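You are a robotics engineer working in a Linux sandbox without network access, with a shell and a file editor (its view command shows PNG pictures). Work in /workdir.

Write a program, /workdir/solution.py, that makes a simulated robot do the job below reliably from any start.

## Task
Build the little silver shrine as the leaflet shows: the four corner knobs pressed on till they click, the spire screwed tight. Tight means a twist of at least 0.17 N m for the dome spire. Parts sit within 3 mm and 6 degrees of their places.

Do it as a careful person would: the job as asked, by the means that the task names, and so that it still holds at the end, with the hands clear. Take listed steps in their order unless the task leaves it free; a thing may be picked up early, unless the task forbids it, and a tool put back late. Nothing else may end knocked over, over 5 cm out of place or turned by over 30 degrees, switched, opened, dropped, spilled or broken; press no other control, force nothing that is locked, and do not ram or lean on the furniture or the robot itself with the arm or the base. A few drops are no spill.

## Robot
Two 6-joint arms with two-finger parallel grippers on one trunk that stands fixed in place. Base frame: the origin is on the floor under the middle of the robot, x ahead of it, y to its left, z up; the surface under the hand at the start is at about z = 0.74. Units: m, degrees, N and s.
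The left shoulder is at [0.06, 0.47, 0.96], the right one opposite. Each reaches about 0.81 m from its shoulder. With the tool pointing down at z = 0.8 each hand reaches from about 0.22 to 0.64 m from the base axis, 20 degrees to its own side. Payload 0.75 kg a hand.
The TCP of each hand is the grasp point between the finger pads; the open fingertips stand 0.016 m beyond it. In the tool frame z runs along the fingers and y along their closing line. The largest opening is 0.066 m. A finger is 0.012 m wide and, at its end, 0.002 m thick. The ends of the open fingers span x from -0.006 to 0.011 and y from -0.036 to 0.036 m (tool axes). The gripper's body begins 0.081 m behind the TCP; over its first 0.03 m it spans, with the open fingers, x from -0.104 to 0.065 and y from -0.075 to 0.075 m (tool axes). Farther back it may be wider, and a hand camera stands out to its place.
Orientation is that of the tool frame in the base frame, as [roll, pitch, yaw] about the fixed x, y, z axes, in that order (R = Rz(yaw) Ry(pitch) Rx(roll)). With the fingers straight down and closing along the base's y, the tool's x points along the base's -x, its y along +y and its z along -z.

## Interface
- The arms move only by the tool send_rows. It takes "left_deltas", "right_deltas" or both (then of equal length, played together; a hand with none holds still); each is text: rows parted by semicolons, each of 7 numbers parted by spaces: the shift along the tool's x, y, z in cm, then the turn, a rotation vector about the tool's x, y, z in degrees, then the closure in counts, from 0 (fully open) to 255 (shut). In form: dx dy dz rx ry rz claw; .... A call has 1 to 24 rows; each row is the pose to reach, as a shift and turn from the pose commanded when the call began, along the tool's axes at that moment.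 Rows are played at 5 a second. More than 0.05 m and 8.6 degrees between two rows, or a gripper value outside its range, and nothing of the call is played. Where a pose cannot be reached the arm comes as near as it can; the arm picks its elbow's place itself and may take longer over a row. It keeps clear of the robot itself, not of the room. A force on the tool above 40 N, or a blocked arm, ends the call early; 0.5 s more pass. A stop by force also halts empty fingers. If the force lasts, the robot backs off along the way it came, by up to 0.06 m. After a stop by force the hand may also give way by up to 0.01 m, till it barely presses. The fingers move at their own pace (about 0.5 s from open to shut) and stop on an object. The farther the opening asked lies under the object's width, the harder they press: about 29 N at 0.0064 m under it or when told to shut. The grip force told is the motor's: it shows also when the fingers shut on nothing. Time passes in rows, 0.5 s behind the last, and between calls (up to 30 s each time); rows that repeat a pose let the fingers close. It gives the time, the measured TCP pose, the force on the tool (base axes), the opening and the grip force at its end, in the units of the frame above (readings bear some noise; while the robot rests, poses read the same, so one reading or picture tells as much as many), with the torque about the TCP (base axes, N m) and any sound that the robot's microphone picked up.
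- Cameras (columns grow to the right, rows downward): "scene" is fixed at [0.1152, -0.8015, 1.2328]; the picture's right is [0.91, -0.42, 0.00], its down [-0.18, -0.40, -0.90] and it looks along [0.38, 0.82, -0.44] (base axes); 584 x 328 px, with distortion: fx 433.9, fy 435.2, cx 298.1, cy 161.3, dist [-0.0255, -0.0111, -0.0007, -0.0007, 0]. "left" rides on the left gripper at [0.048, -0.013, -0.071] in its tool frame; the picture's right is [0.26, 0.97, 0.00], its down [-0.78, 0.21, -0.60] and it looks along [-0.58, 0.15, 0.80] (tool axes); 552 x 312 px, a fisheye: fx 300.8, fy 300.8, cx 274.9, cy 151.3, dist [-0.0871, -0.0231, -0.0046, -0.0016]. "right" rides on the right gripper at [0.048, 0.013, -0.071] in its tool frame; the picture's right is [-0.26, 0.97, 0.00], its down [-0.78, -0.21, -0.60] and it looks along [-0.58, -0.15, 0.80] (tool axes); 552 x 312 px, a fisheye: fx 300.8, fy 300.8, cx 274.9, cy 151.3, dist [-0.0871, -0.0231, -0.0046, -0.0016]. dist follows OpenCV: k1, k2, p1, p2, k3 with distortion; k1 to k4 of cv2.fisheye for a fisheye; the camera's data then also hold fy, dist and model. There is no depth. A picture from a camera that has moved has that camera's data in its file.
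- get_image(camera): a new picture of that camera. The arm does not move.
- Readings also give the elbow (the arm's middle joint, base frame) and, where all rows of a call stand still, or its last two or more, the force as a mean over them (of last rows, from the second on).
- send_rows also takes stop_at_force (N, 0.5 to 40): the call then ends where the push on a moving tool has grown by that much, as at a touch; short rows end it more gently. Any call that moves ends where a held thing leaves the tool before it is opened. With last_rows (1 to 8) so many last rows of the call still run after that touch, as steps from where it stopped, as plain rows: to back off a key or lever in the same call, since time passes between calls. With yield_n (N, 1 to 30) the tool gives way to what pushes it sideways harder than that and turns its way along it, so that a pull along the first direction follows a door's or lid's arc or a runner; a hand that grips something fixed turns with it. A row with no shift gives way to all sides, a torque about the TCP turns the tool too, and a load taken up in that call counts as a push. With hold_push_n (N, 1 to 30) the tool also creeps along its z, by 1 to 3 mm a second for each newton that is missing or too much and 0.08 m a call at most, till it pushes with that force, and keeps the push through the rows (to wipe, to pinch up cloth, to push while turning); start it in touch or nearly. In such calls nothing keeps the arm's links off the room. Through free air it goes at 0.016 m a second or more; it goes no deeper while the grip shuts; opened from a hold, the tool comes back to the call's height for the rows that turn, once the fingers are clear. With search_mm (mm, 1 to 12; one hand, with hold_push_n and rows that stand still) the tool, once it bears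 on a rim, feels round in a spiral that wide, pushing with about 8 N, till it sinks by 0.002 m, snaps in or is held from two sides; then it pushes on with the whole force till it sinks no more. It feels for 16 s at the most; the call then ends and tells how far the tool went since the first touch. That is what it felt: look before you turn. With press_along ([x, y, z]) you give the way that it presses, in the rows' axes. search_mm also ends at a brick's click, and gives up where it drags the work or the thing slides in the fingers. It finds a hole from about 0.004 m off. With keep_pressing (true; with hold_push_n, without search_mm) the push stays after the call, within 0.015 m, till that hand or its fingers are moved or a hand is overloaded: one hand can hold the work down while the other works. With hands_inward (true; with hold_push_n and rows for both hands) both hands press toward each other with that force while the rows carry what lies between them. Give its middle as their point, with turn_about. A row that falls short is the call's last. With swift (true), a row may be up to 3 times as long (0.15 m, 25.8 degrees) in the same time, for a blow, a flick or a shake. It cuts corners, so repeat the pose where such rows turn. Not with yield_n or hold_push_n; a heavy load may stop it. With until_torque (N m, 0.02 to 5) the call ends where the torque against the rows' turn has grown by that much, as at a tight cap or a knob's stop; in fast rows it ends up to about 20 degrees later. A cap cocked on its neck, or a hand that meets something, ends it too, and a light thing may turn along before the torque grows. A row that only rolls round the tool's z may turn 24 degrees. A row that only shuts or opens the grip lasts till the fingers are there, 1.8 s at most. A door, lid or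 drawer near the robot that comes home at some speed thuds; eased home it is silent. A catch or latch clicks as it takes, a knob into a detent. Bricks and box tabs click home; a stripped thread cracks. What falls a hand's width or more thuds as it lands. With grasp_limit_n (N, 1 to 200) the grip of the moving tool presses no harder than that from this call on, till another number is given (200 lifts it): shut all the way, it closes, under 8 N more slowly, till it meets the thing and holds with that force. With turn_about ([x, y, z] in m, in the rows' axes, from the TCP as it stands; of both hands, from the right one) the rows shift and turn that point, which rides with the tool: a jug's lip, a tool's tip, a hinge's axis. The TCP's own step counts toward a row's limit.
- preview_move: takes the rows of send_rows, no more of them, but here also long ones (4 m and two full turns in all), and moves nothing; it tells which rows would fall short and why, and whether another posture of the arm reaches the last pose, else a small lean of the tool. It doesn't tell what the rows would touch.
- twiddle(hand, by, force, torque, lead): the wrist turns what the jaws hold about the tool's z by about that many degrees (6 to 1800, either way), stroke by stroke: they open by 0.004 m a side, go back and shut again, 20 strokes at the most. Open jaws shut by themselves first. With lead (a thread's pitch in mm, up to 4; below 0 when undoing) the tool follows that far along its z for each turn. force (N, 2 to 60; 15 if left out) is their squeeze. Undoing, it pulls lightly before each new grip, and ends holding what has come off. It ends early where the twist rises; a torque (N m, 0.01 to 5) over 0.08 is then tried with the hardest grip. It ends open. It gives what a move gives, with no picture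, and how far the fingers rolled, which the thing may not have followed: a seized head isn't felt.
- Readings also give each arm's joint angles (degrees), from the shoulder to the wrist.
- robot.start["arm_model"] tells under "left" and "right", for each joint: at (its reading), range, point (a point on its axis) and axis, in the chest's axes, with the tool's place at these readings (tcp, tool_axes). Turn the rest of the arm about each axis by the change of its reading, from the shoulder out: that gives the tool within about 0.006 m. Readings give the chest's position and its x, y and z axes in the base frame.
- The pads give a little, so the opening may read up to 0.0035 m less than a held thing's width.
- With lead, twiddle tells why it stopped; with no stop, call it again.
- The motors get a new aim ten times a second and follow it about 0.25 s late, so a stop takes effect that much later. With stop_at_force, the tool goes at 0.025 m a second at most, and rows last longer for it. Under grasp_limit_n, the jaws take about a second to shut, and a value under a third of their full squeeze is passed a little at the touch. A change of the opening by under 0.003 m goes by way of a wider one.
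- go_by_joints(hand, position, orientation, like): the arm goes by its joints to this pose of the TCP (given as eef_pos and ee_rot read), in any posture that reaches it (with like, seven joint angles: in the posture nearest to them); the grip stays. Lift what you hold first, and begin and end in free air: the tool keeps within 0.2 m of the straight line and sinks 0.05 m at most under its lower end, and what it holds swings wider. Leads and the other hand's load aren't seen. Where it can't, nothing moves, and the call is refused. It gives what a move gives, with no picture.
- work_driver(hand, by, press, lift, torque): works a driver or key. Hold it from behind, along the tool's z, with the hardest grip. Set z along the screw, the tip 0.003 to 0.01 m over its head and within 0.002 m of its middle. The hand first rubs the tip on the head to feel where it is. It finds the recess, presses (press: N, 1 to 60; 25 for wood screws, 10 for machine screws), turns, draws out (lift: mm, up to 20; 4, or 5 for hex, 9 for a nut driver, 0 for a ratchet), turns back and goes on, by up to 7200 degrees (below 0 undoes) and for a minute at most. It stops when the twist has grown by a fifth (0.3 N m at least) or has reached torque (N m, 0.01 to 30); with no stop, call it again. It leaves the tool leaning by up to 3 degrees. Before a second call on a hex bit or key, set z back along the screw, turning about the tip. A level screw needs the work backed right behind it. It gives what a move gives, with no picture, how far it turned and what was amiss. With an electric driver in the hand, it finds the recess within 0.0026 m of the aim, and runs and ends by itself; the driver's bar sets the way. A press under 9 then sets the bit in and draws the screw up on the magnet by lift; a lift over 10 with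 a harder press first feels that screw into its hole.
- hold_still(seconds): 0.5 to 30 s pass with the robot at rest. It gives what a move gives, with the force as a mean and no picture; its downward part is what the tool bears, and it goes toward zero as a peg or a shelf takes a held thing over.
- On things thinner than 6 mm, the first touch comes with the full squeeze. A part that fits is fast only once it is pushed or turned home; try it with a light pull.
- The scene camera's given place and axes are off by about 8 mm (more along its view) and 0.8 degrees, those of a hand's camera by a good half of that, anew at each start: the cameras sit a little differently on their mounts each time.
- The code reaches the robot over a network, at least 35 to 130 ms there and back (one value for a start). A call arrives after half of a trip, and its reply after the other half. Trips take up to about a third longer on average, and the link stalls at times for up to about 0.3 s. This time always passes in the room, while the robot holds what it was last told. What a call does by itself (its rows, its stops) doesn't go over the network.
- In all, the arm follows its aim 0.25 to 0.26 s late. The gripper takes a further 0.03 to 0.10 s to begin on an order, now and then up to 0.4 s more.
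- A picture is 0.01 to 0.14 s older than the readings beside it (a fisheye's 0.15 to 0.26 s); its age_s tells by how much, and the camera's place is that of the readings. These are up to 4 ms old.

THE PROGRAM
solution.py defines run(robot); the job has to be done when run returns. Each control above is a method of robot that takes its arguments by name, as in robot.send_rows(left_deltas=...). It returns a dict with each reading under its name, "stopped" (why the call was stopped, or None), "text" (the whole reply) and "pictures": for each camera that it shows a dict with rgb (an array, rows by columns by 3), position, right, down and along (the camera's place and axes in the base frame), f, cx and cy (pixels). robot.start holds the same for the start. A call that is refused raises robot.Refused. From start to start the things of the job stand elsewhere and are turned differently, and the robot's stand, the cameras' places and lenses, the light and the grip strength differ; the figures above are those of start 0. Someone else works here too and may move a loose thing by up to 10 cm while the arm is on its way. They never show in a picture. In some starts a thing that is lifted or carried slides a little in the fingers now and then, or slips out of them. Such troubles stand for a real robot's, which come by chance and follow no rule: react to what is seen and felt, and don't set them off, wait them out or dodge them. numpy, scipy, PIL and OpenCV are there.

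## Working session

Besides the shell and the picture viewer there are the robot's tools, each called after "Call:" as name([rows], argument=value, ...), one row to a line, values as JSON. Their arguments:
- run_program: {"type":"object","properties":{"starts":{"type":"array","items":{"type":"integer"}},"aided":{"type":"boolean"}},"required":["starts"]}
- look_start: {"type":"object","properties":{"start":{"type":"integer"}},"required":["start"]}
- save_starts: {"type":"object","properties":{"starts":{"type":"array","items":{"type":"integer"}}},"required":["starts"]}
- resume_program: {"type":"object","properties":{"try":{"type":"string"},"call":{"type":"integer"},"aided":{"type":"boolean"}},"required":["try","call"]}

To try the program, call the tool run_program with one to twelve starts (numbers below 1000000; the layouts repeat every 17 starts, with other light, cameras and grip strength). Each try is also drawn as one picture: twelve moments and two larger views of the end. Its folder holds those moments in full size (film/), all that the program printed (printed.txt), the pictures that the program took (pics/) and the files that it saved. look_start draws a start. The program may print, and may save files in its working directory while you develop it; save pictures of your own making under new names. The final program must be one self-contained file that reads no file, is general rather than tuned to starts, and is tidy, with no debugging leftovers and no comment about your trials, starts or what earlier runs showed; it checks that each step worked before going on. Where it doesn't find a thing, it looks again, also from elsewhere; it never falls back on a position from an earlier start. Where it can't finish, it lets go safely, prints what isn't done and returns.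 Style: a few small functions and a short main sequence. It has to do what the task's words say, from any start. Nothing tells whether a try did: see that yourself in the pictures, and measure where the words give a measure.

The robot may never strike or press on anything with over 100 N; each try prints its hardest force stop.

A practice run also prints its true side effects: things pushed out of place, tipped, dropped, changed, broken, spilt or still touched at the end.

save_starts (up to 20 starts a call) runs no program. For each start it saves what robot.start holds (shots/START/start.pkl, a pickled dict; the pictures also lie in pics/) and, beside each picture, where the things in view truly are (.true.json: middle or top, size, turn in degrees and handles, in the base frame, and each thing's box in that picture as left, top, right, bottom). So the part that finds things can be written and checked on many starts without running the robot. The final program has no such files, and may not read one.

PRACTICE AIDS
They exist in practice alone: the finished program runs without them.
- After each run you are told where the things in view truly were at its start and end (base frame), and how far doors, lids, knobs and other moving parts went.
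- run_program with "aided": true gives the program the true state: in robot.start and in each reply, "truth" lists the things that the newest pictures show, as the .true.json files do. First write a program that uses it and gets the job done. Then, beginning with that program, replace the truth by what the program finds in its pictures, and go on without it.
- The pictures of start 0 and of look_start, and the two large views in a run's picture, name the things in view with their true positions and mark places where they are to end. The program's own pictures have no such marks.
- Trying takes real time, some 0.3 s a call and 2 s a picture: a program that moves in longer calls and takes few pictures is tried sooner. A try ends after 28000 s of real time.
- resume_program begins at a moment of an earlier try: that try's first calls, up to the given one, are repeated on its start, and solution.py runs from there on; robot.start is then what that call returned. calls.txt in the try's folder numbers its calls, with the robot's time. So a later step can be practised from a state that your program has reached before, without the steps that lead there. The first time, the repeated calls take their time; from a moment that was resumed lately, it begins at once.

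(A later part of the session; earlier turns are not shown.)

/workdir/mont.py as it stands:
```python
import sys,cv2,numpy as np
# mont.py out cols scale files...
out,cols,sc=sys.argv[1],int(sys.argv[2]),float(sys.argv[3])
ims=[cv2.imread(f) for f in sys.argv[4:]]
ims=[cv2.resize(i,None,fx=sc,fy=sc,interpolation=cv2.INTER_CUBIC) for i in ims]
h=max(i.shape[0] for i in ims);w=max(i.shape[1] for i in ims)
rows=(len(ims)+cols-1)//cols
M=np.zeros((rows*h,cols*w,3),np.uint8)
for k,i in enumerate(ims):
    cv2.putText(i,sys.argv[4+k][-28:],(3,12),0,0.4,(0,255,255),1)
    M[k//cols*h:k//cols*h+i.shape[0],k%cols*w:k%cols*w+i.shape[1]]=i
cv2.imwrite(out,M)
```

Call:
run_program(starts=[3], aided=true)

```text
start 3: the program ran to its end; ended at 16 s after 22 calls; force stops 0; side effects: none; picture: runs/003_start3/film.png
truly, at the start (base frame, m): shrine plinth middle [0.436, -0.15, 0.771], turned -90.0 degrees; lotus seat middle [0.523, -0.265, 0.762], turned 20.0 degrees; arched panel middle [0.565, -0.29, 0.796], turned -90.0 degrees; side railing middle [0.58, -0.385, 0.775], turned -90.0 degrees; side railing middle [0.59, -0.035, 0.775], turned -90.0 degrees; shrine pillar middle [0.375, -0.29, 0.81], turned -90.0 degrees; shrine pillar middle [0.375, -0.35, 0.81], turned -90.0 degrees; shrine pillar middle [0.445, -0.29, 0.81], turned -90.0 degrees; shrine pillar middle [0.445, -0.35, 0.81], turned -90.0 degrees; shrine roof middle [0.566, 0.075, 0.787], turned 78.0 degrees; fluted dome middle [0.295, 0.092, 0.768], turned 85.0 degrees; corner knob middle [0.322, -0.216, 0.765], turned 2.0 degrees; corner knob middle [0.333, -0.142, 0.765], turned -161.0 degrees; corner knob middle [0.386, -0.519, 0.753], turned -135.0 degrees; corner knob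 middle [0.641, -0.403, 0.753], turned -148.0 degrees; dome spire middle [0.486, -0.031, 0.777], turned -18.0 degrees
truly, at the end (base frame, m): shrine plinth middle [0.436, -0.15, 0.771], turned -90.0 degrees; lotus seat middle [0.523, -0.265, 0.762], turned 20.0 degrees; arched panel middle [0.565, -0.29, 0.796], turned -90.0 degrees; side railing middle [0.58, -0.385, 0.775], turned -90.0 degrees; side railing middle [0.59, -0.035, 0.775], turned -90.0 degrees; shrine pillar middle [0.375, -0.29, 0.81], turned -90.0 degrees; shrine pillar middle [0.375, -0.35, 0.81], turned -90.0 degrees; shrine pillar middle [0.445, -0.29, 0.81], turned -90.0 degrees; shrine pillar middle [0.445, -0.35, 0.81], turned -90.0 degrees; shrine roof middle [0.566, 0.075, 0.787], turned 78.0 degrees; fluted dome middle [0.295, 0.092, 0.768], turned 85.0 degrees; corner knob middle [0.322, -0.216, 0.765], turned 2.0 degrees; corner knob middle [0.333, -0.142, 0.765], turned -161.0 degrees; corner knob middle [0.386, -0.519, 0.753], turned -135.0 degrees; corner knob middle [0.641, -0.403, 0.753], turned -148.0 degrees; dome spire middle [0.486, -0.031, 0.777], turned -18.0 degrees
ght_eef_pos: [0.4485, -0.1532, 1.0502]
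right_ee_rot: [-179.7, 29.3, 179.9]
right_contact_force: [-6.8, -5.7, -3.1]
right_wrist_torque: [-0.11, 0.17, -0.07]
right_gripper_width: 0.0661
right_grasp_force: 0.0
right_joint angles: [47.5, 14.2, 0.0, 78.1, -23.0, 68.9, 52.4]
right_elbow: [0.1484, -0.3741, 1.2354]
right joints allow a turn about the tool's z of: [120.0, -220.0]
chest position: [0.0001, 0.0002, 0.9598]
chest axes: [[1.0, 0.0, 0.0], [0.0, 1.0, 0.0], [0.0, 0.0, 1.0]]
dict_keys(['stopped', 'text', 'time_s', 'left_eef_pos', 'left_ee_rot', 'left_contact_force', 'left_wrist_torque', 'left_gripper_width', 'left_grasp_force', 'left_joint angles', 'left_elbow', 'right_eef_pos', 'right_ee_rot', 'right_contact_force', 'right_wrist_torque', 'right_gripper_width', 'right_grasp_force', 'right_joint angles', 'right_elbow', "right joints allow a turn about the tool's z of", 'chest position', 'chest axes', 'truth', 'pictures'])
pic 1 right 1.6382849216461182 None
taken
dict_keys(['stopped', 'text', 'taken', 'truth', 'pictures'])
right go [ 0.55 -0.15  1.  ] err mm [-3.9 -1.7  2.4] rot [-0.26 -0.14 -0.13] F [-9.6, -8.6, -3.7] None [] t 5.0 real 0.9
pic 2 right 1.5332188606262207 None
right go [ 0.6  -0.08  0.98] err mm [-13.6 -22.    5.8] rot [-0.18 -0.02 -0.48] F [-7.7, -6.1, -1.2] None [] t 6.4 real 1.5
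pic 3 right 1.3388502597808838 None
right go [ 0.6  -0.22  0.98] err mm [-13.4 -16.4  -9. ] rot [-0.85  1.5  -0.29] F [13.3, 5.8, 1.3] None [] t 8.2 real 1.5
pic 4 right 1.227118730545044 None
right go [ 0.6  -0.15  0.92] err mm [-16.9 -22.2   6.9] rot [-0.25  0.47 -0.18] F [-10.1, -6.6, -1.4] None [] t 9.5 real 1.3
pic 5 right 1.3037865161895752 None
right go [ 0.58 -0.22  0.9 ] err mm [-14.9 -20.9  -9. ] rot [-0.76  1.51 -0.25] F [10.0, 5.4, -0.8] None [] t 10.6 real 1.1
pic 6 right 1.7459971904754639 None
right go [ 0.58 -0.1   0.9 ] err mm [-14.  -22.8   9.4] rot [-0.1   0.09 -0.04] F [-12.1, -8.6, -2.0] None [] t 12.0 real 1.2
pic 7 right 1.3053772449493408 None
pic 8 scene 0.7459626197814941 None
right go [ 0.43 -0.15  0.92] err mm [-11.8 -20.1  -6.1] rot [-0.8  0.4  0.2] F [9.5, 6.8, -0.4] None [] t 13.7 real 1.3
pic 9 right 1.3820488452911377 None
right go [ 0.43 -0.15  0.85] err mm [-13.  -19.7  12.5] rot [ 0.4 -0.6  0.2] F [2.0, 1.9, 2.7] None [] t 14.8 real 1.1
pic 10 right 1.3396313190460205 None
right go [ 0.46 -0.15  0.83] err mm [-16.4 -21.9   8.4] rot [ 0.  -0.2  0. ] F [-8.6, -7.4, -0.8] None [] t 15.8 real 0.8
pic 11 right 1.177560806274414 None
```

```bash
cd /workdir/runs/003_start3; ls . pics; head -c 3000 printed.txt; cat calls.txt | cut -c1-250; cd ../..; python3 mont.py v/a.png 2 1.6 runs/003_start3/pics/*right.png
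```

```text
.:
calls.txt
film
film.png
log.pkl
pics
printed.txt
solution.py

pics:
000_left.json
000_left.png
000_right.json
000_right.png
000_scene.json
000_scene.png
003_right.json
003_right.png
005_right.json
005_right.png
008_right.json
008_right.png
010_right.json
010_right.png
012_right.json
012_right.png
015_right.json
015_right.png
017_right.json
017_right.png
018_scene.json
018_scene.png
020_right.json
020_right.png
022_right.json
022_right.png
024_right.json
024_right.png
['Refused', 'start']
left go [0.3  0.3  1.05] err mm [ 2.3  0.8 -1.7] rot [-0.5 -0.1 -0.1] F [5.5, -4.3, 1.9] None [] t 2.2 real 2.0
time_s: 2.2
left_eef_pos: [0.3023, 0.3008, 1.0483]
left_ee_rot: [-179.5, 0.1, 179.9]
left_contact_force: [5.5, -4.3, 1.9]
left_wrist_torque: [-0.08, -0.15, 0.0]
left_gripper_width: 0.0658
left_grasp_force: 0.0
left_joint angles: [34.6, -12.2, 0.0, 105.5, 0.4, 86.4, 34.4]
left_elbow: [0.0554, 0.4717, 1.264]
right_eef_pos: [0.3606, -0.272, 1.0415]
right_ee_rot: [-179.7, -0.6, -179.9]
right_contact_force: [-0.5, -0.2, 0.0]
right_wrist_torque: [-0.04, 0.01, -0.04]
right_gripper_width: 0.0661
right_grasp_force: 0.1
right_joint angles: [33.3, 0.6, 0.0, 92.8, 0.1, 87.3, 33.2]
right_elbow: [0.1131, -0.4334, 1.2564]
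left joints allow a turn about the tool's z of: [210.0, -140.0]
chest position: [0.0001, 0.0002, 0.9598]
chest axes: [[1.0, 0.0, 0.0], [0.0, 1.0, 0.0], [0.0, 0.0, 1.0]]
right go [ 0.45 -0.15  1.05] err mm [-1.5 -3.2  0.2] rot [-0.26  0.7  -0.25] F [-6.8, -5.7, -3.1] None [] t 3.6 real 1.4
time_s: 3.6
left_eef_pos: [0.3017, 0.3025, 1.0478]
left_ee_rot: [-179.6, -0.1, 179.9]
left_contact_force: [5.3, -4.3, 2.7]
left_wrist_torque: [0.02, -0.09, 0.03]
left_gripper_width: 0.0658
left_grasp_force: 0.0
left_joint angles: [34.4, -12.3, 0.0, 105.8, 0.4, 86.4, 34.3]
left_elbow: [0.058, 0.4728, 1.2666]
right_eef_pos: [0.4485, -0.1532, 1.0502]
right_ee_rot: [-179.7, 29.3, 179.9]
right_contact_force: [-6.8, -5.7, -3.1]
right_wrist_torque: [-0.11, 0.17, -0.07]
right_gripper_width: 0.0661
right_grasp_force: 0.0
right_joint angles: [47.5, 14.2, 0.0, 78.1, -23.0, 68.9, 52.4]
right_elbow: [0.1484, -0.3741, 1.2354]
right joints allow a turn about the tool's z of: [120.0, -220.0]
chest position: [0.0001, 0.0002, 0.9598]
chest axes: [[1.0, 0.0, 0.0], [0.0, 1.0, 0.0], [0.0, 0.0, 1.0]]
dict_keys(['stopped', 'text', 'time_s', 'left_eef_pos', 'left_ee_rot', 'left_contact_force', 'left_wrist_torque', 'left_gripper_width', 'left_grasp_force', 'left_joint angles', 'left_elbow', 'right_eef_pos', 'right_ee_rot', 'right_contact_force', 'right_wrist_torque', 'right_gripper_width', 'right_grasp_force', 'right_joint angles', 'right_elbow', "right joints allow a turn about the tool's z of", 'chest position', 'chest axes', 'truth', 'pictures'])
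pic 1 right 1.6382849216461182 None
taken
dict_keys(['stopped', 'text', 'taken', 'truth', 'pictures'])
right go [ 0.55 -0.15  1.  ] err mm [-3.9 -1.7  2.4] rot [-0.26 -0.14 -0.13] F [-9.6, -8.6, -3.7] None [] t 5.0 real 0.9
pic 2 right 1.5332188606262207 None
right go [ 0.6  -0.08  0.98] err mm [-13.6 -22.    5.8] rot [-0.18 -0.02 -0.48] F [-7.7, -6.1, -1.2] None [] t 6.4 real 1.5
pic 3 right 1.3388502597808838 None
right go [ 0.6  -0.22  0.98] err mm [-13.4 -16.4  -9. ] rot [-0.85  1.5  -0.29] F [13.3, 5.8, 1.3] None [] t 8.2 real 1.5
pic 4 right 1.227118730545044 None
right go [ 0.6  -0.15  0.92] err mm [-16.9 -22.2   6.9] rot [-0.25  0.47 -0.18] F [-10.1, -6.6, -1.4] None [] t 9.5 real 1.3
pic 5 right 1.31 2.2 s send_rows
2 3.6 s send_rows
3 3.7 s get_image
4 5.0 s send_rows
5 5.1 s get_image
6 6.4 s send_rows
7 6.5 s get_image
8 8.2 s send_rows
9 8.3 s get_image
10 9.5 s send_rows
11 9.6 s get_image
12 10.6 s send_rows
13 10.8 s get_image
14 12.0 s send_rows
15 12.1 s get_image
16 12.2 s get_image
17 13.7 s send_rows
18 13.8 s get_image
19 14.8 s send_rows
20 15.0 s get_image
21 15.8 s send_rows
22 15.9 s get_image
```

View /workdir/v/a.png

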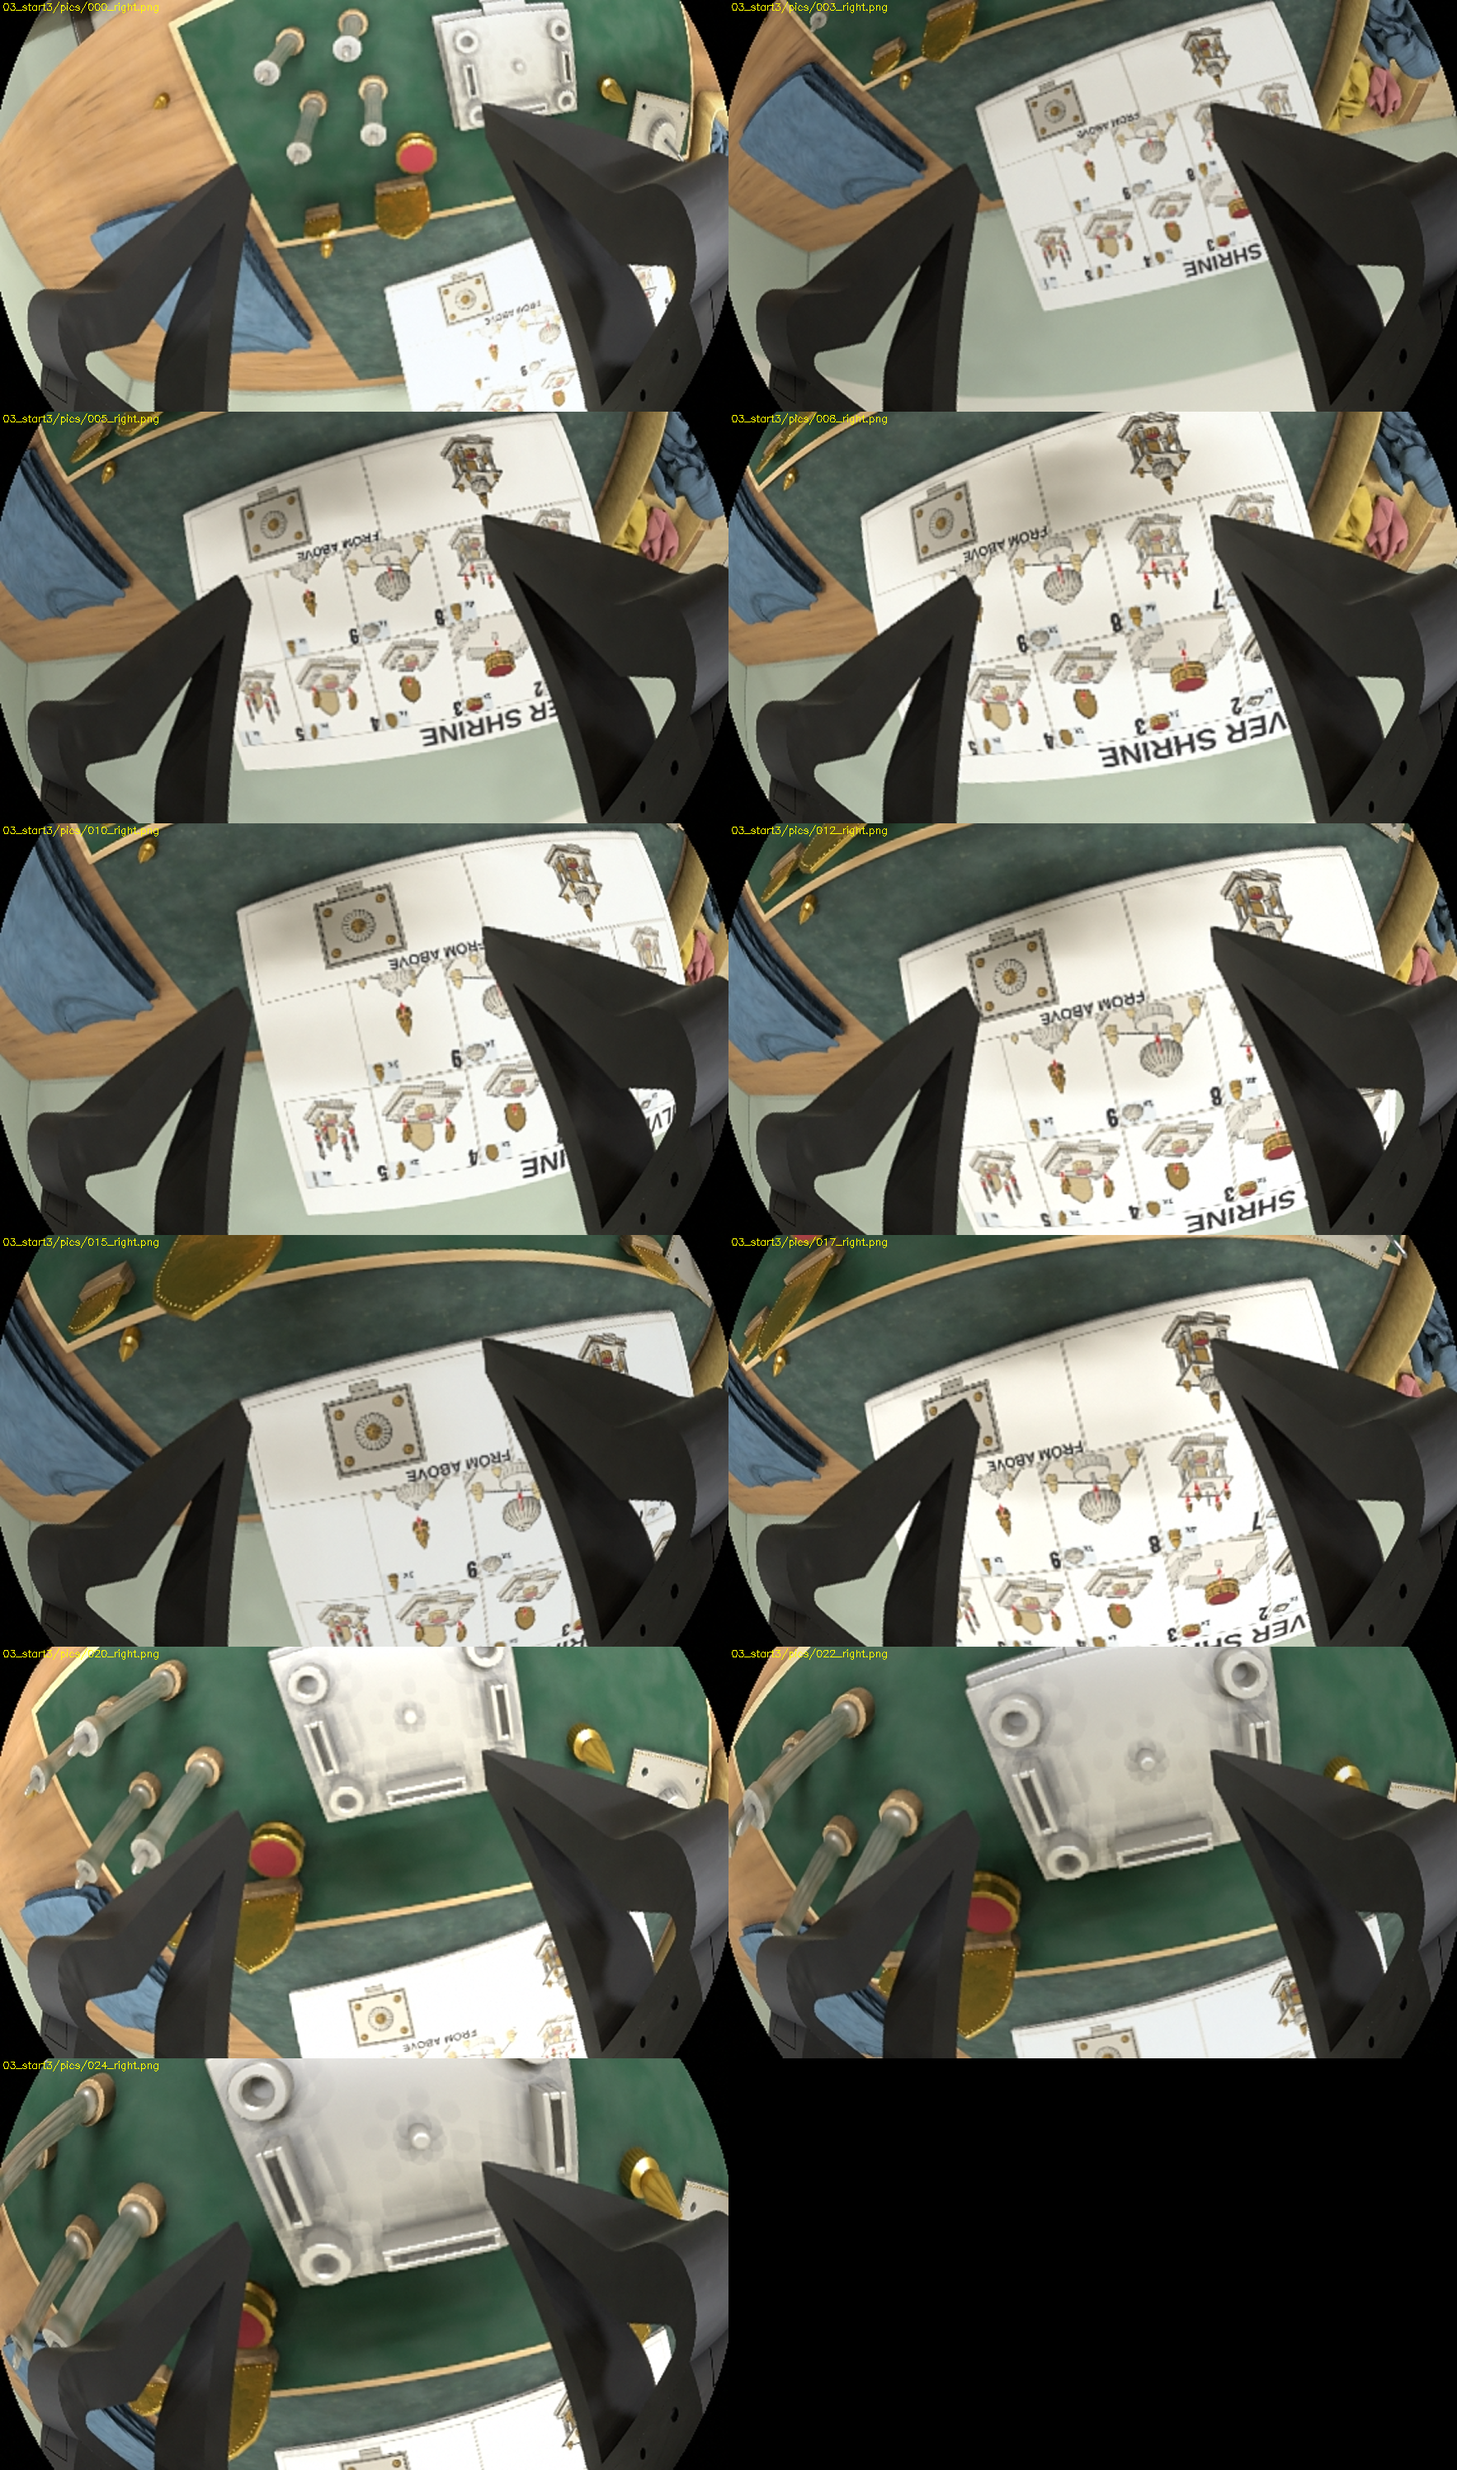

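```bash
cd /workdir; python3 -c "
import cv2,numpy as np
a=cv2.imread('runs/003_start3/pics/017_right.png')[40:312,140:470]
b=cv2.imread('runs/003_start3/pics/012_right.png')[40:312,140:470]
M=np.hstack([cv2.resize(cv2.rotate(i,cv2.ROTATE_180),None,fx=2.8,fy=2.8,interpolation=cv2.INTER_LANCZOS4) for i in (a,b)])
cv2.imwrite('v/a.png',M)"
```

```text
(no output)
```

View /workdir/v/a.png

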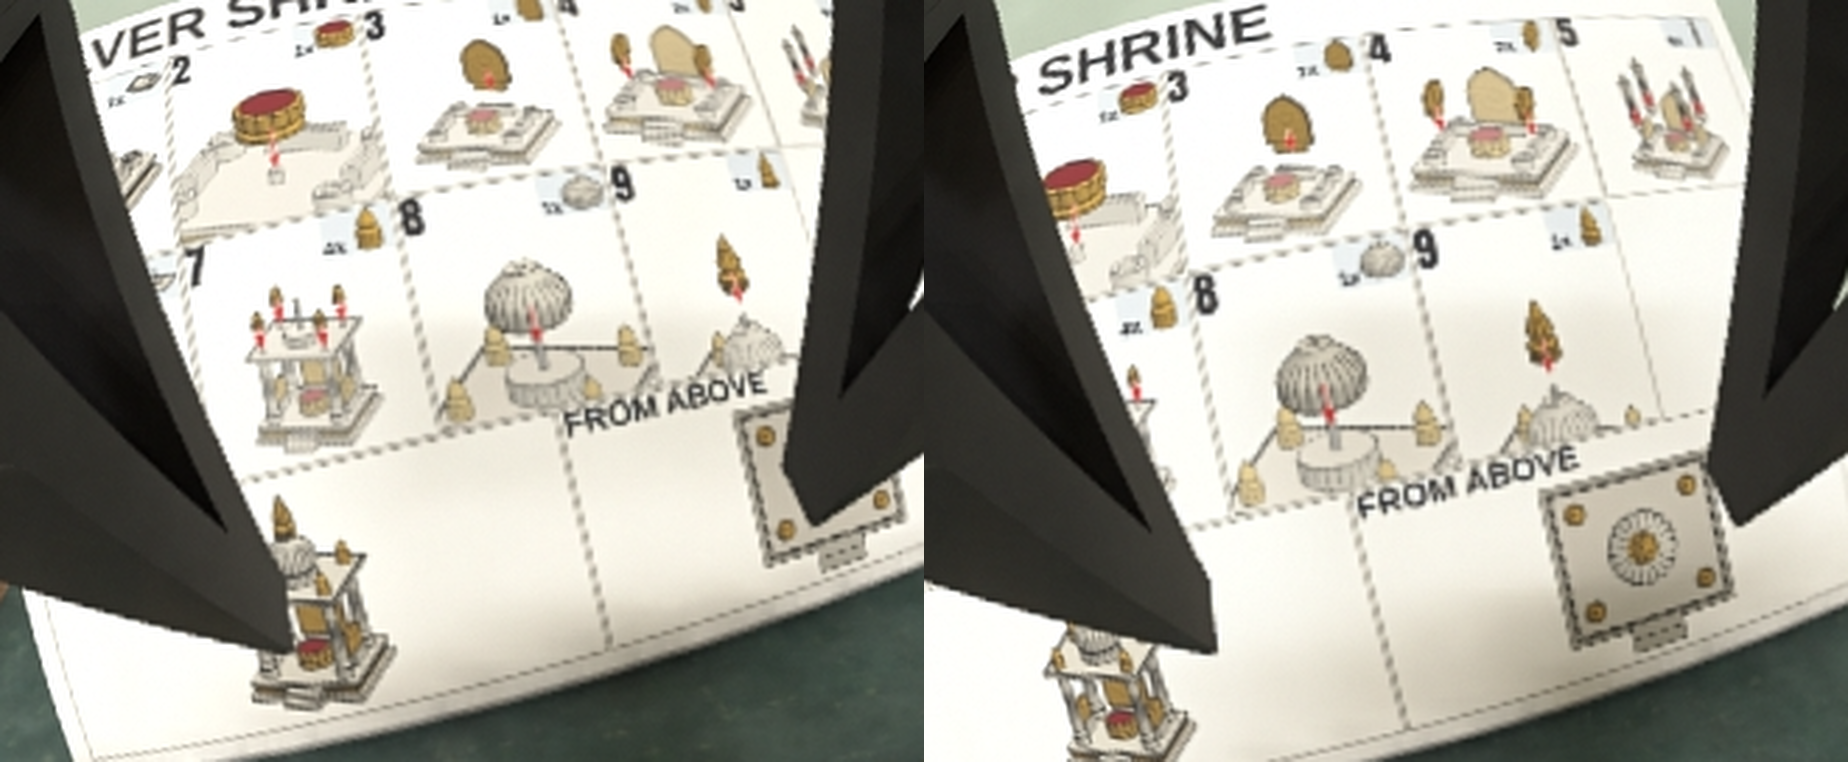

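View /workdir/runs/003_start3/film.png

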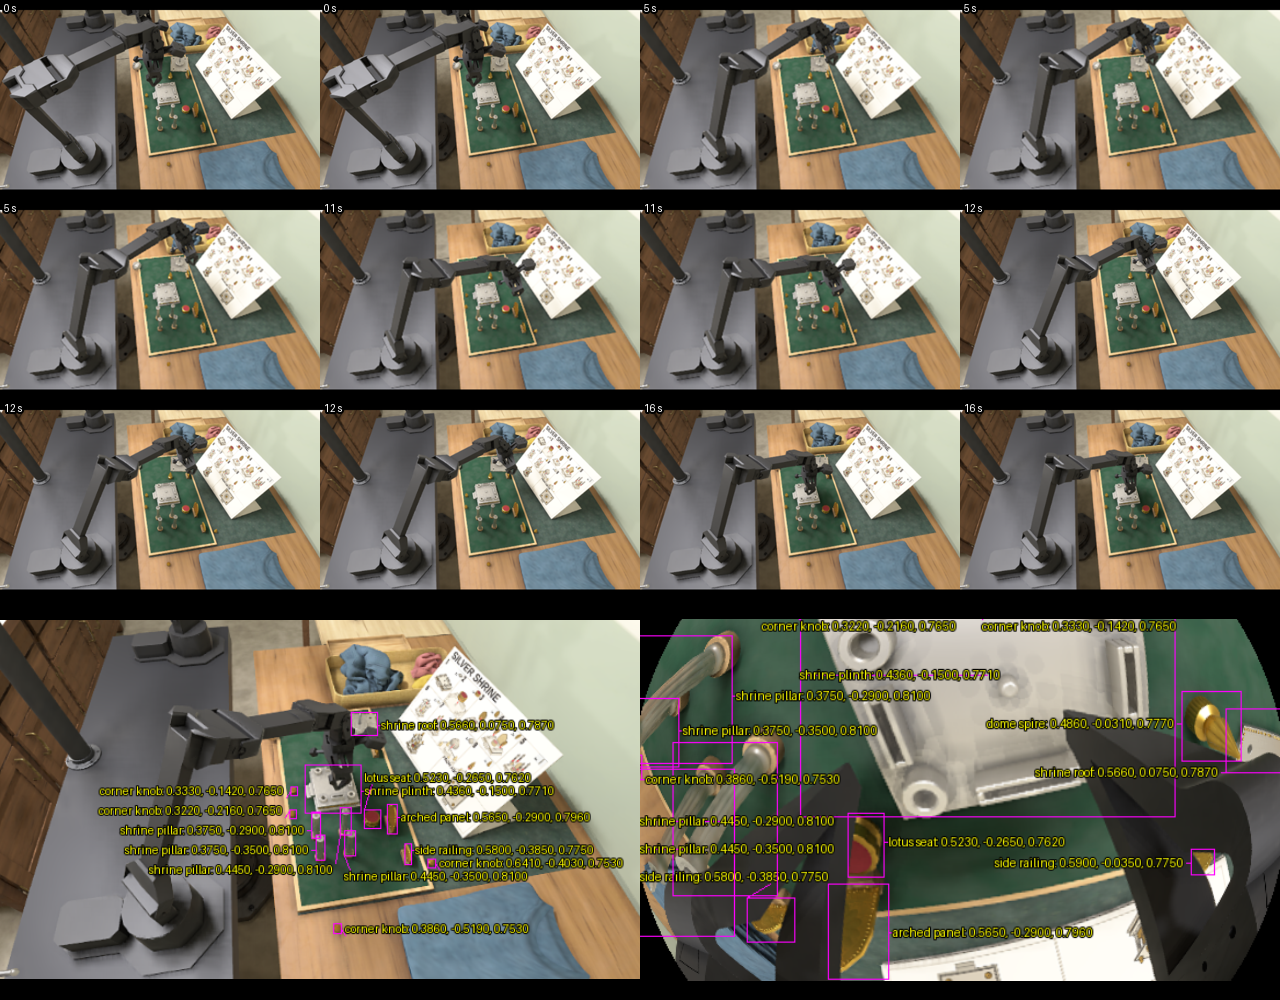

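```bash
cd /workdir; cat > lib1.py <<'E'
import numpy as np, pickle, time
from scipy.spatial.transform import Rotation as Rot
np.set_printoptions(precision=3,suppress=True,linewidth=200)
def R_of(rpy): return Rot.from_euler('xyz',rpy,degrees=True).as_matrix()
def rotv(v): return Rot.from_rotvec(v).as_matrix()
def logR(R): return Rot.from_matrix(R).as_rotvec()
def down(yaw=0,tilt=0):
    return Rot.from_euler('z',yaw,degrees=True).as_matrix()@Rot.from_euler('y',-tilt,degrees=True).as_matrix()@np.diag([-1.,1,-1])
J6=[0,1,3,4,5,6]
class Kin:
    def __init__(s,start,side):
        m=start['arm_model'][side];c=np.array([0,0,0.96])
        s.q0=np.radians(m['at'])[J6];s.pt=np.array(m['point'])[J6]+c;s.ax=np.array(m['axis'])[J6]
        s.ax/=np.linalg.norm(s.ax,axis=1)[:,None]
        s.tcp=np.array(m['tcp'])+c;s.R0=Rot.from_matrix(np.array(m['tool_axes']).T).as_matrix()
    def fk(s,q,jac=False):
        R=np.eye(3);t=np.zeros(3);A=[];P=[]
        for a,p,d in zip(s.ax,s.pt,q-s.q0):
            A.append(R@a);P.append(R@p+t)
            Q=rotv(a*d);t=t+R@(p-Q@p);R=R@Q
        p=R@s.tcp+t
        if jac: return p,R@s.R0,np.vstack([np.cross(A,p-np.array(P)).T,np.array(A).T])
        return p,R@s.R0
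    def ik(s,p,R,q):
        q=np.array(q,float)
        for i in range(40):
            a,B,J=s.fk(q,True);e=np.r_[p-a,logR(R@B.T)]
            if abs(e).max()<1e-7:break
            d=np.linalg.solve(J.T@J+1e-6*np.eye(6),J.T@e);q+=d*min(1,0.4/abs(d).max())
        return q
class Arm:
    def __init__(s,robot,side,log):
        s.r=robot;s.side=side;s.last=robot.start;s.k=Kin(robot.start,side);s.log=log
        s.p=np.array(robot.start[side+'_eef_pos']);s.R=R_of(robot.start[side+'_ee_rot']);s.g=0
    def meas(s):
        return np.array(s.last[s.side+'_eef_pos']),R_of(s.last[s.side+'_ee_rot'])
    def qm(s):
        return s.k.ik(*s.meas(),np.radians(s.last[s.side+'_joint angles'])[J6])
    def note(s,tag):
        q=s.qm();qc=s.k.ik(s.p,s.R,q)
        s.log.append(dict(tag=tag,side=s.side,q=q,qc=qc,p=s.p,R=s.R,r={k:v for k,v in s.last.items() if k!='pictures'}))
    def absolute(s,p,R):
        s.last=s.r.go_by_joints(hand=s.side,position=[float(v) for v in p],orientation=[float(v) for v in Rot.from_matrix(R).as_euler('xyz',degrees=True)])
        s.p,s.R=np.array(p,float),R;s.note('abs');return s.last
    def still(s,t):
        s.last=s.r.hold_still(seconds=t);s.note('still');return s.last
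    def path(s,poses,g=None,tag='',**kw):
        g=s.g if g is None else g
        rows=[list(s.R.T@(p-s.p)*100)+list(np.degrees(logR(s.R.T@R))) for p,R in poses]
        txt=';'.join(' '.join('%.4f'%v for v in r[:6])+' %d'%g for r in rows)
        s.last=s.r.send_rows(**{s.side+'_deltas':txt},**kw)
        s.p,s.R=poses[-1];s.g=g;s.note(tag);return s.last
    def go(s,p,R=None,g=None,step=0.04,hold=0,tag='',**kw):
        p=np.array(p,float);R=s.R if R is None else R
        d=p-s.p;rv=logR(s.R.T@R)
        n=int(max(1,np.ceil(np.linalg.norm(d)/step),np.ceil(np.degrees(np.linalg.norm(rv))/8)))
        if n+hold>24:
            s.go((p+s.p)/2,s.R@rotv(rv/2),g,step,**kw)
            return s.go(p,R,g,step,hold,tag,**kw)
        return s.path([(s.p+d*min(1,k/n),s.R@rotv(rv*min(1,k/n))) for k in range(1,n+hold+1)],g,tag,**kw)
E
cat lib1.py > solution.py; cat >> solution.py <<'E'
def run(robot):
    log=[];t0=time.time()
    A=Arm(robot,'right',log);B=Arm(robot,'left',log)
    B.go([0.3,0.3,1.05],down())
    r=A.absolute([0.42,-0.2,0.95],down(30,0));print(r['text'])
    for t in (0.5,0.5,1,2,5): A.still(t)
    q0=A.k.ik(A.p,A.R,A.qm())
    for j in range(6):
        for d in [3,3.3,3.6,3.3,3,2.6,2.2,1.8,1.4,1,-2,0]:
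            q=q0.copy();q[j]+=np.radians(d)
            A.go(*A.k.fk(q),tag='j%d %.1f'%(j,d))
            if d in(3.6,-2): A.still(2)
    print(time.time()-t0,A.last['time_s'])
    pickle.dump(log,open('log.pkl','wb'))
E
```

```text
(no output)
```

Call:
run_program(starts=[3,20])

```text
start 3: the program ran to its end; ended at 107 s after 91 calls; force stops 0; side effects: none; picture: runs/004_start3/film.png
truly, at the start (base frame, m): shrine plinth middle [0.436, -0.15, 0.771], turned -90.0 degrees; lotus seat middle [0.523, -0.265, 0.762], turned 20.0 degrees; arched panel middle [0.565, -0.29, 0.796], turned -90.0 degrees; side railing middle [0.58, -0.385, 0.775], turned -90.0 degrees; side railing middle [0.59, -0.035, 0.775], turned -90.0 degrees; shrine pillar middle [0.375, -0.29, 0.81], turned -90.0 degrees; shrine pillar middle [0.375, -0.35, 0.81], turned -90.0 degrees; shrine pillar middle [0.445, -0.29, 0.81], turned -90.0 degrees; shrine pillar middle [0.445, -0.35, 0.81], turned -90.0 degrees; shrine roof middle [0.566, 0.075, 0.787], turned 78.0 degrees; fluted dome middle [0.295, 0.092, 0.768], turned 85.0 degrees; corner knob middle [0.322, -0.216, 0.765], turned 2.0 degrees; corner knob middle [0.333, -0.142, 0.765], turned -161.0 degrees; corner knob middle [0.386, -0.519, 0.753], turned -135.0 degrees; corner knob middle [0.641, -0.403, 0.753], turned -148.0 degrees; dome spire middle [0.486, -0.031, 0.777], turned -18.0 degrees
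truly, at the end (base frame, m): shrine plinth middle [0.436, -0.15, 0.771], turned -90.0 degrees; lotus seat middle [0.523, -0.265, 0.762], turned 20.0 degrees; arched panel middle [0.565, -0.29, 0.796], turned -90.0 degrees; side railing middle [0.58, -0.385, 0.775], turned -90.0 degrees; side railing middle [0.59, -0.035, 0.775], turned -90.0 degrees; shrine pillar middle [0.375, -0.29, 0.81], turned -90.0 degrees; shrine pillar middle [0.375, -0.35, 0.81], turned -90.0 degrees; shrine pillar middle [0.445, -0.29, 0.81], turned -90.0 degrees; shrine pillar middle [0.445, -0.35, 0.81], turned -90.0 degrees; shrine roof middle [0.566, 0.075, 0.787], turned 78.0 degrees; fluted dome middle [0.295, 0.092, 0.768], turned 85.0 degrees; corner knob middle [0.322, -0.216, 0.765], turned 2.0 degrees; corner knob middle [0.333, -0.142, 0.765], turned -161.0 degrees; corner knob middle [0.386, -0.519, 0.753], turned -135.0 degrees; corner knob middle [0.641, -0.403, 0.753], turned -148.0 degrees; dome spire middle [0.486, -0.031, 0.777], turned -18.0 degrees
time_s: 3.4
left_eef_pos: [0.3019, 0.3024, 1.0481]
left_ee_rot: [-179.6, 0.0, -180.0]
left_contact_force: [5.6, -4.1, 1.8]
left_wrist_torque: [-0.07, -0.16, 0.02]
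left_gripper_width: 0.0658
left_grasp_force: 0.0
left_joint angles: [34.5, -12.3, 0.0, 105.8, 0.3, 86.4, 34.4]
left_elbow: [0.0535, 0.4746, 1.266]
right_eef_pos: [0.4165, -0.2048, 0.9442]
right_ee_rot: [-179.9, -1.3, -150.5]
right_contact_force: [-7.7, -5.9, -0.8]
right_wrist_torque: [-0.18, 0.17, 0.01]
right_gripper_width: 0.0661
right_grasp_force: 0.0
right_joint angles: [36.6, 20.1, 0.0, 84.8, 0.1, 76.5, 7.1]
right_elbow: [0.1888, -0.3748, 1.2212]
chest position: [0.0001, 0.0002, 0.9598]
chest axes: [[1.0, 0.0, 0.0], [0.0, 1.0, 0.0], [0.0, 0.0, 1.0]]
101.2099187374115 106.9

start 20: the program ran to its end; ended at 104 s after 91 calls; force stops 0; side effects: none; picture: runs/004_start20/film.png
truly, at the start (base frame, m): shrine plinth middle [0.436, -0.15, 0.771], turned -90.0 degrees; lotus seat middle [0.523, -0.265, 0.762], turned 20.0 degrees; arched panel middle [0.565, -0.29, 0.796], turned -90.0 degrees; side railing middle [0.58, -0.385, 0.775], turned -90.0 degrees; side railing middle [0.59, -0.035, 0.775], turned -90.0 degrees; shrine pillar middle [0.375, -0.29, 0.81], turned -90.0 degrees; shrine pillar middle [0.375, -0.35, 0.81], turned -90.0 degrees; shrine pillar middle [0.445, -0.29, 0.81], turned -90.0 degrees; shrine pillar middle [0.445, -0.35, 0.81], turned -90.0 degrees; shrine roof middle [0.566, 0.075, 0.787], turned 78.0 degrees; fluted dome middle [0.295, 0.092, 0.768], turned 85.0 degrees; corner knob middle [0.322, -0.216, 0.765], turned 2.0 degrees; corner knob middle [0.333, -0.142, 0.765], turned -161.0 degrees; corner knob middle [0.386, -0.519, 0.753], turned -135.0 degrees; corner knob middle [0.641, -0.403, 0.753], turned -148.0 degrees; dome spire middle [0.486, -0.031, 0.777], turned -18.0 degrees
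truly, at the end (base frame, m): shrine plinth middle [0.436, -0.15, 0.771], turned -90.0 degrees; lotus seat middle [0.523, -0.265, 0.762], turned 20.0 degrees; arched panel middle [0.565, -0.29, 0.796], turned -90.0 degrees; side railing middle [0.58, -0.385, 0.775], turned -90.0 degrees; side railing middle [0.59, -0.035, 0.775], turned -90.0 degrees; shrine pillar middle [0.375, -0.29, 0.81], turned -90.0 degrees; shrine pillar middle [0.375, -0.35, 0.81], turned -90.0 degrees; shrine pillar middle [0.445, -0.29, 0.81], turned -90.0 degrees; shrine pillar middle [0.445, -0.35, 0.81], turned -90.0 degrees; shrine roof middle [0.566, 0.075, 0.787], turned 78.0 degrees; fluted dome middle [0.295, 0.092, 0.768], turned 85.0 degrees; corner knob middle [0.322, -0.216, 0.765], turned 2.0 degrees; corner knob middle [0.333, -0.142, 0.765], turned -161.0 degrees; corner knob middle [0.386, -0.519, 0.753], turned -135.0 degrees; corner knob middle [0.641, -0.403, 0.753], turned -148.0 degrees; dome spire middle [0.486, -0.031, 0.777], turned -18.0 degrees
time_s: 3.6
left_eef_pos: [0.2998, 0.299, 1.0486]
left_ee_rot: [-179.5, -0.1, 179.9]
left_contact_force: [5.0, -4.0, 2.3]
left_wrist_torque: [-0.04, -0.15, 0.03]
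left_gripper_width: 0.0661
left_grasp_force: 0.0
left_joint angles: [35.2, -12.3, 0.0, 105.6, 0.5, 86.5, 35.1]
left_elbow: [0.0552, 0.4732, 1.2646]
right_eef_pos: [0.4161, -0.2045, 0.9439]
right_ee_rot: [-179.8, -1.2, -150.3]
right_contact_force: [-7.7, -4.8, -1.5]
right_wrist_torque: [-0.1, 0.16, -0.04]
right_gripper_width: 0.0662
right_grasp_force: 0.1
right_joint angles: [36.7, 20.0, 0.0, 85.0, 0.0, 76.2, 7.0]
right_elbow: [0.1874, -0.3748, 1.2195]
chest position: [0.0001, 0.0, 0.9602]
chest axes: [[1.0, 0.0, 0.0], [0.0, 1.0, 0.0], [0.0, 0.0, 1.0]]
98.3596682548523 104.4
```

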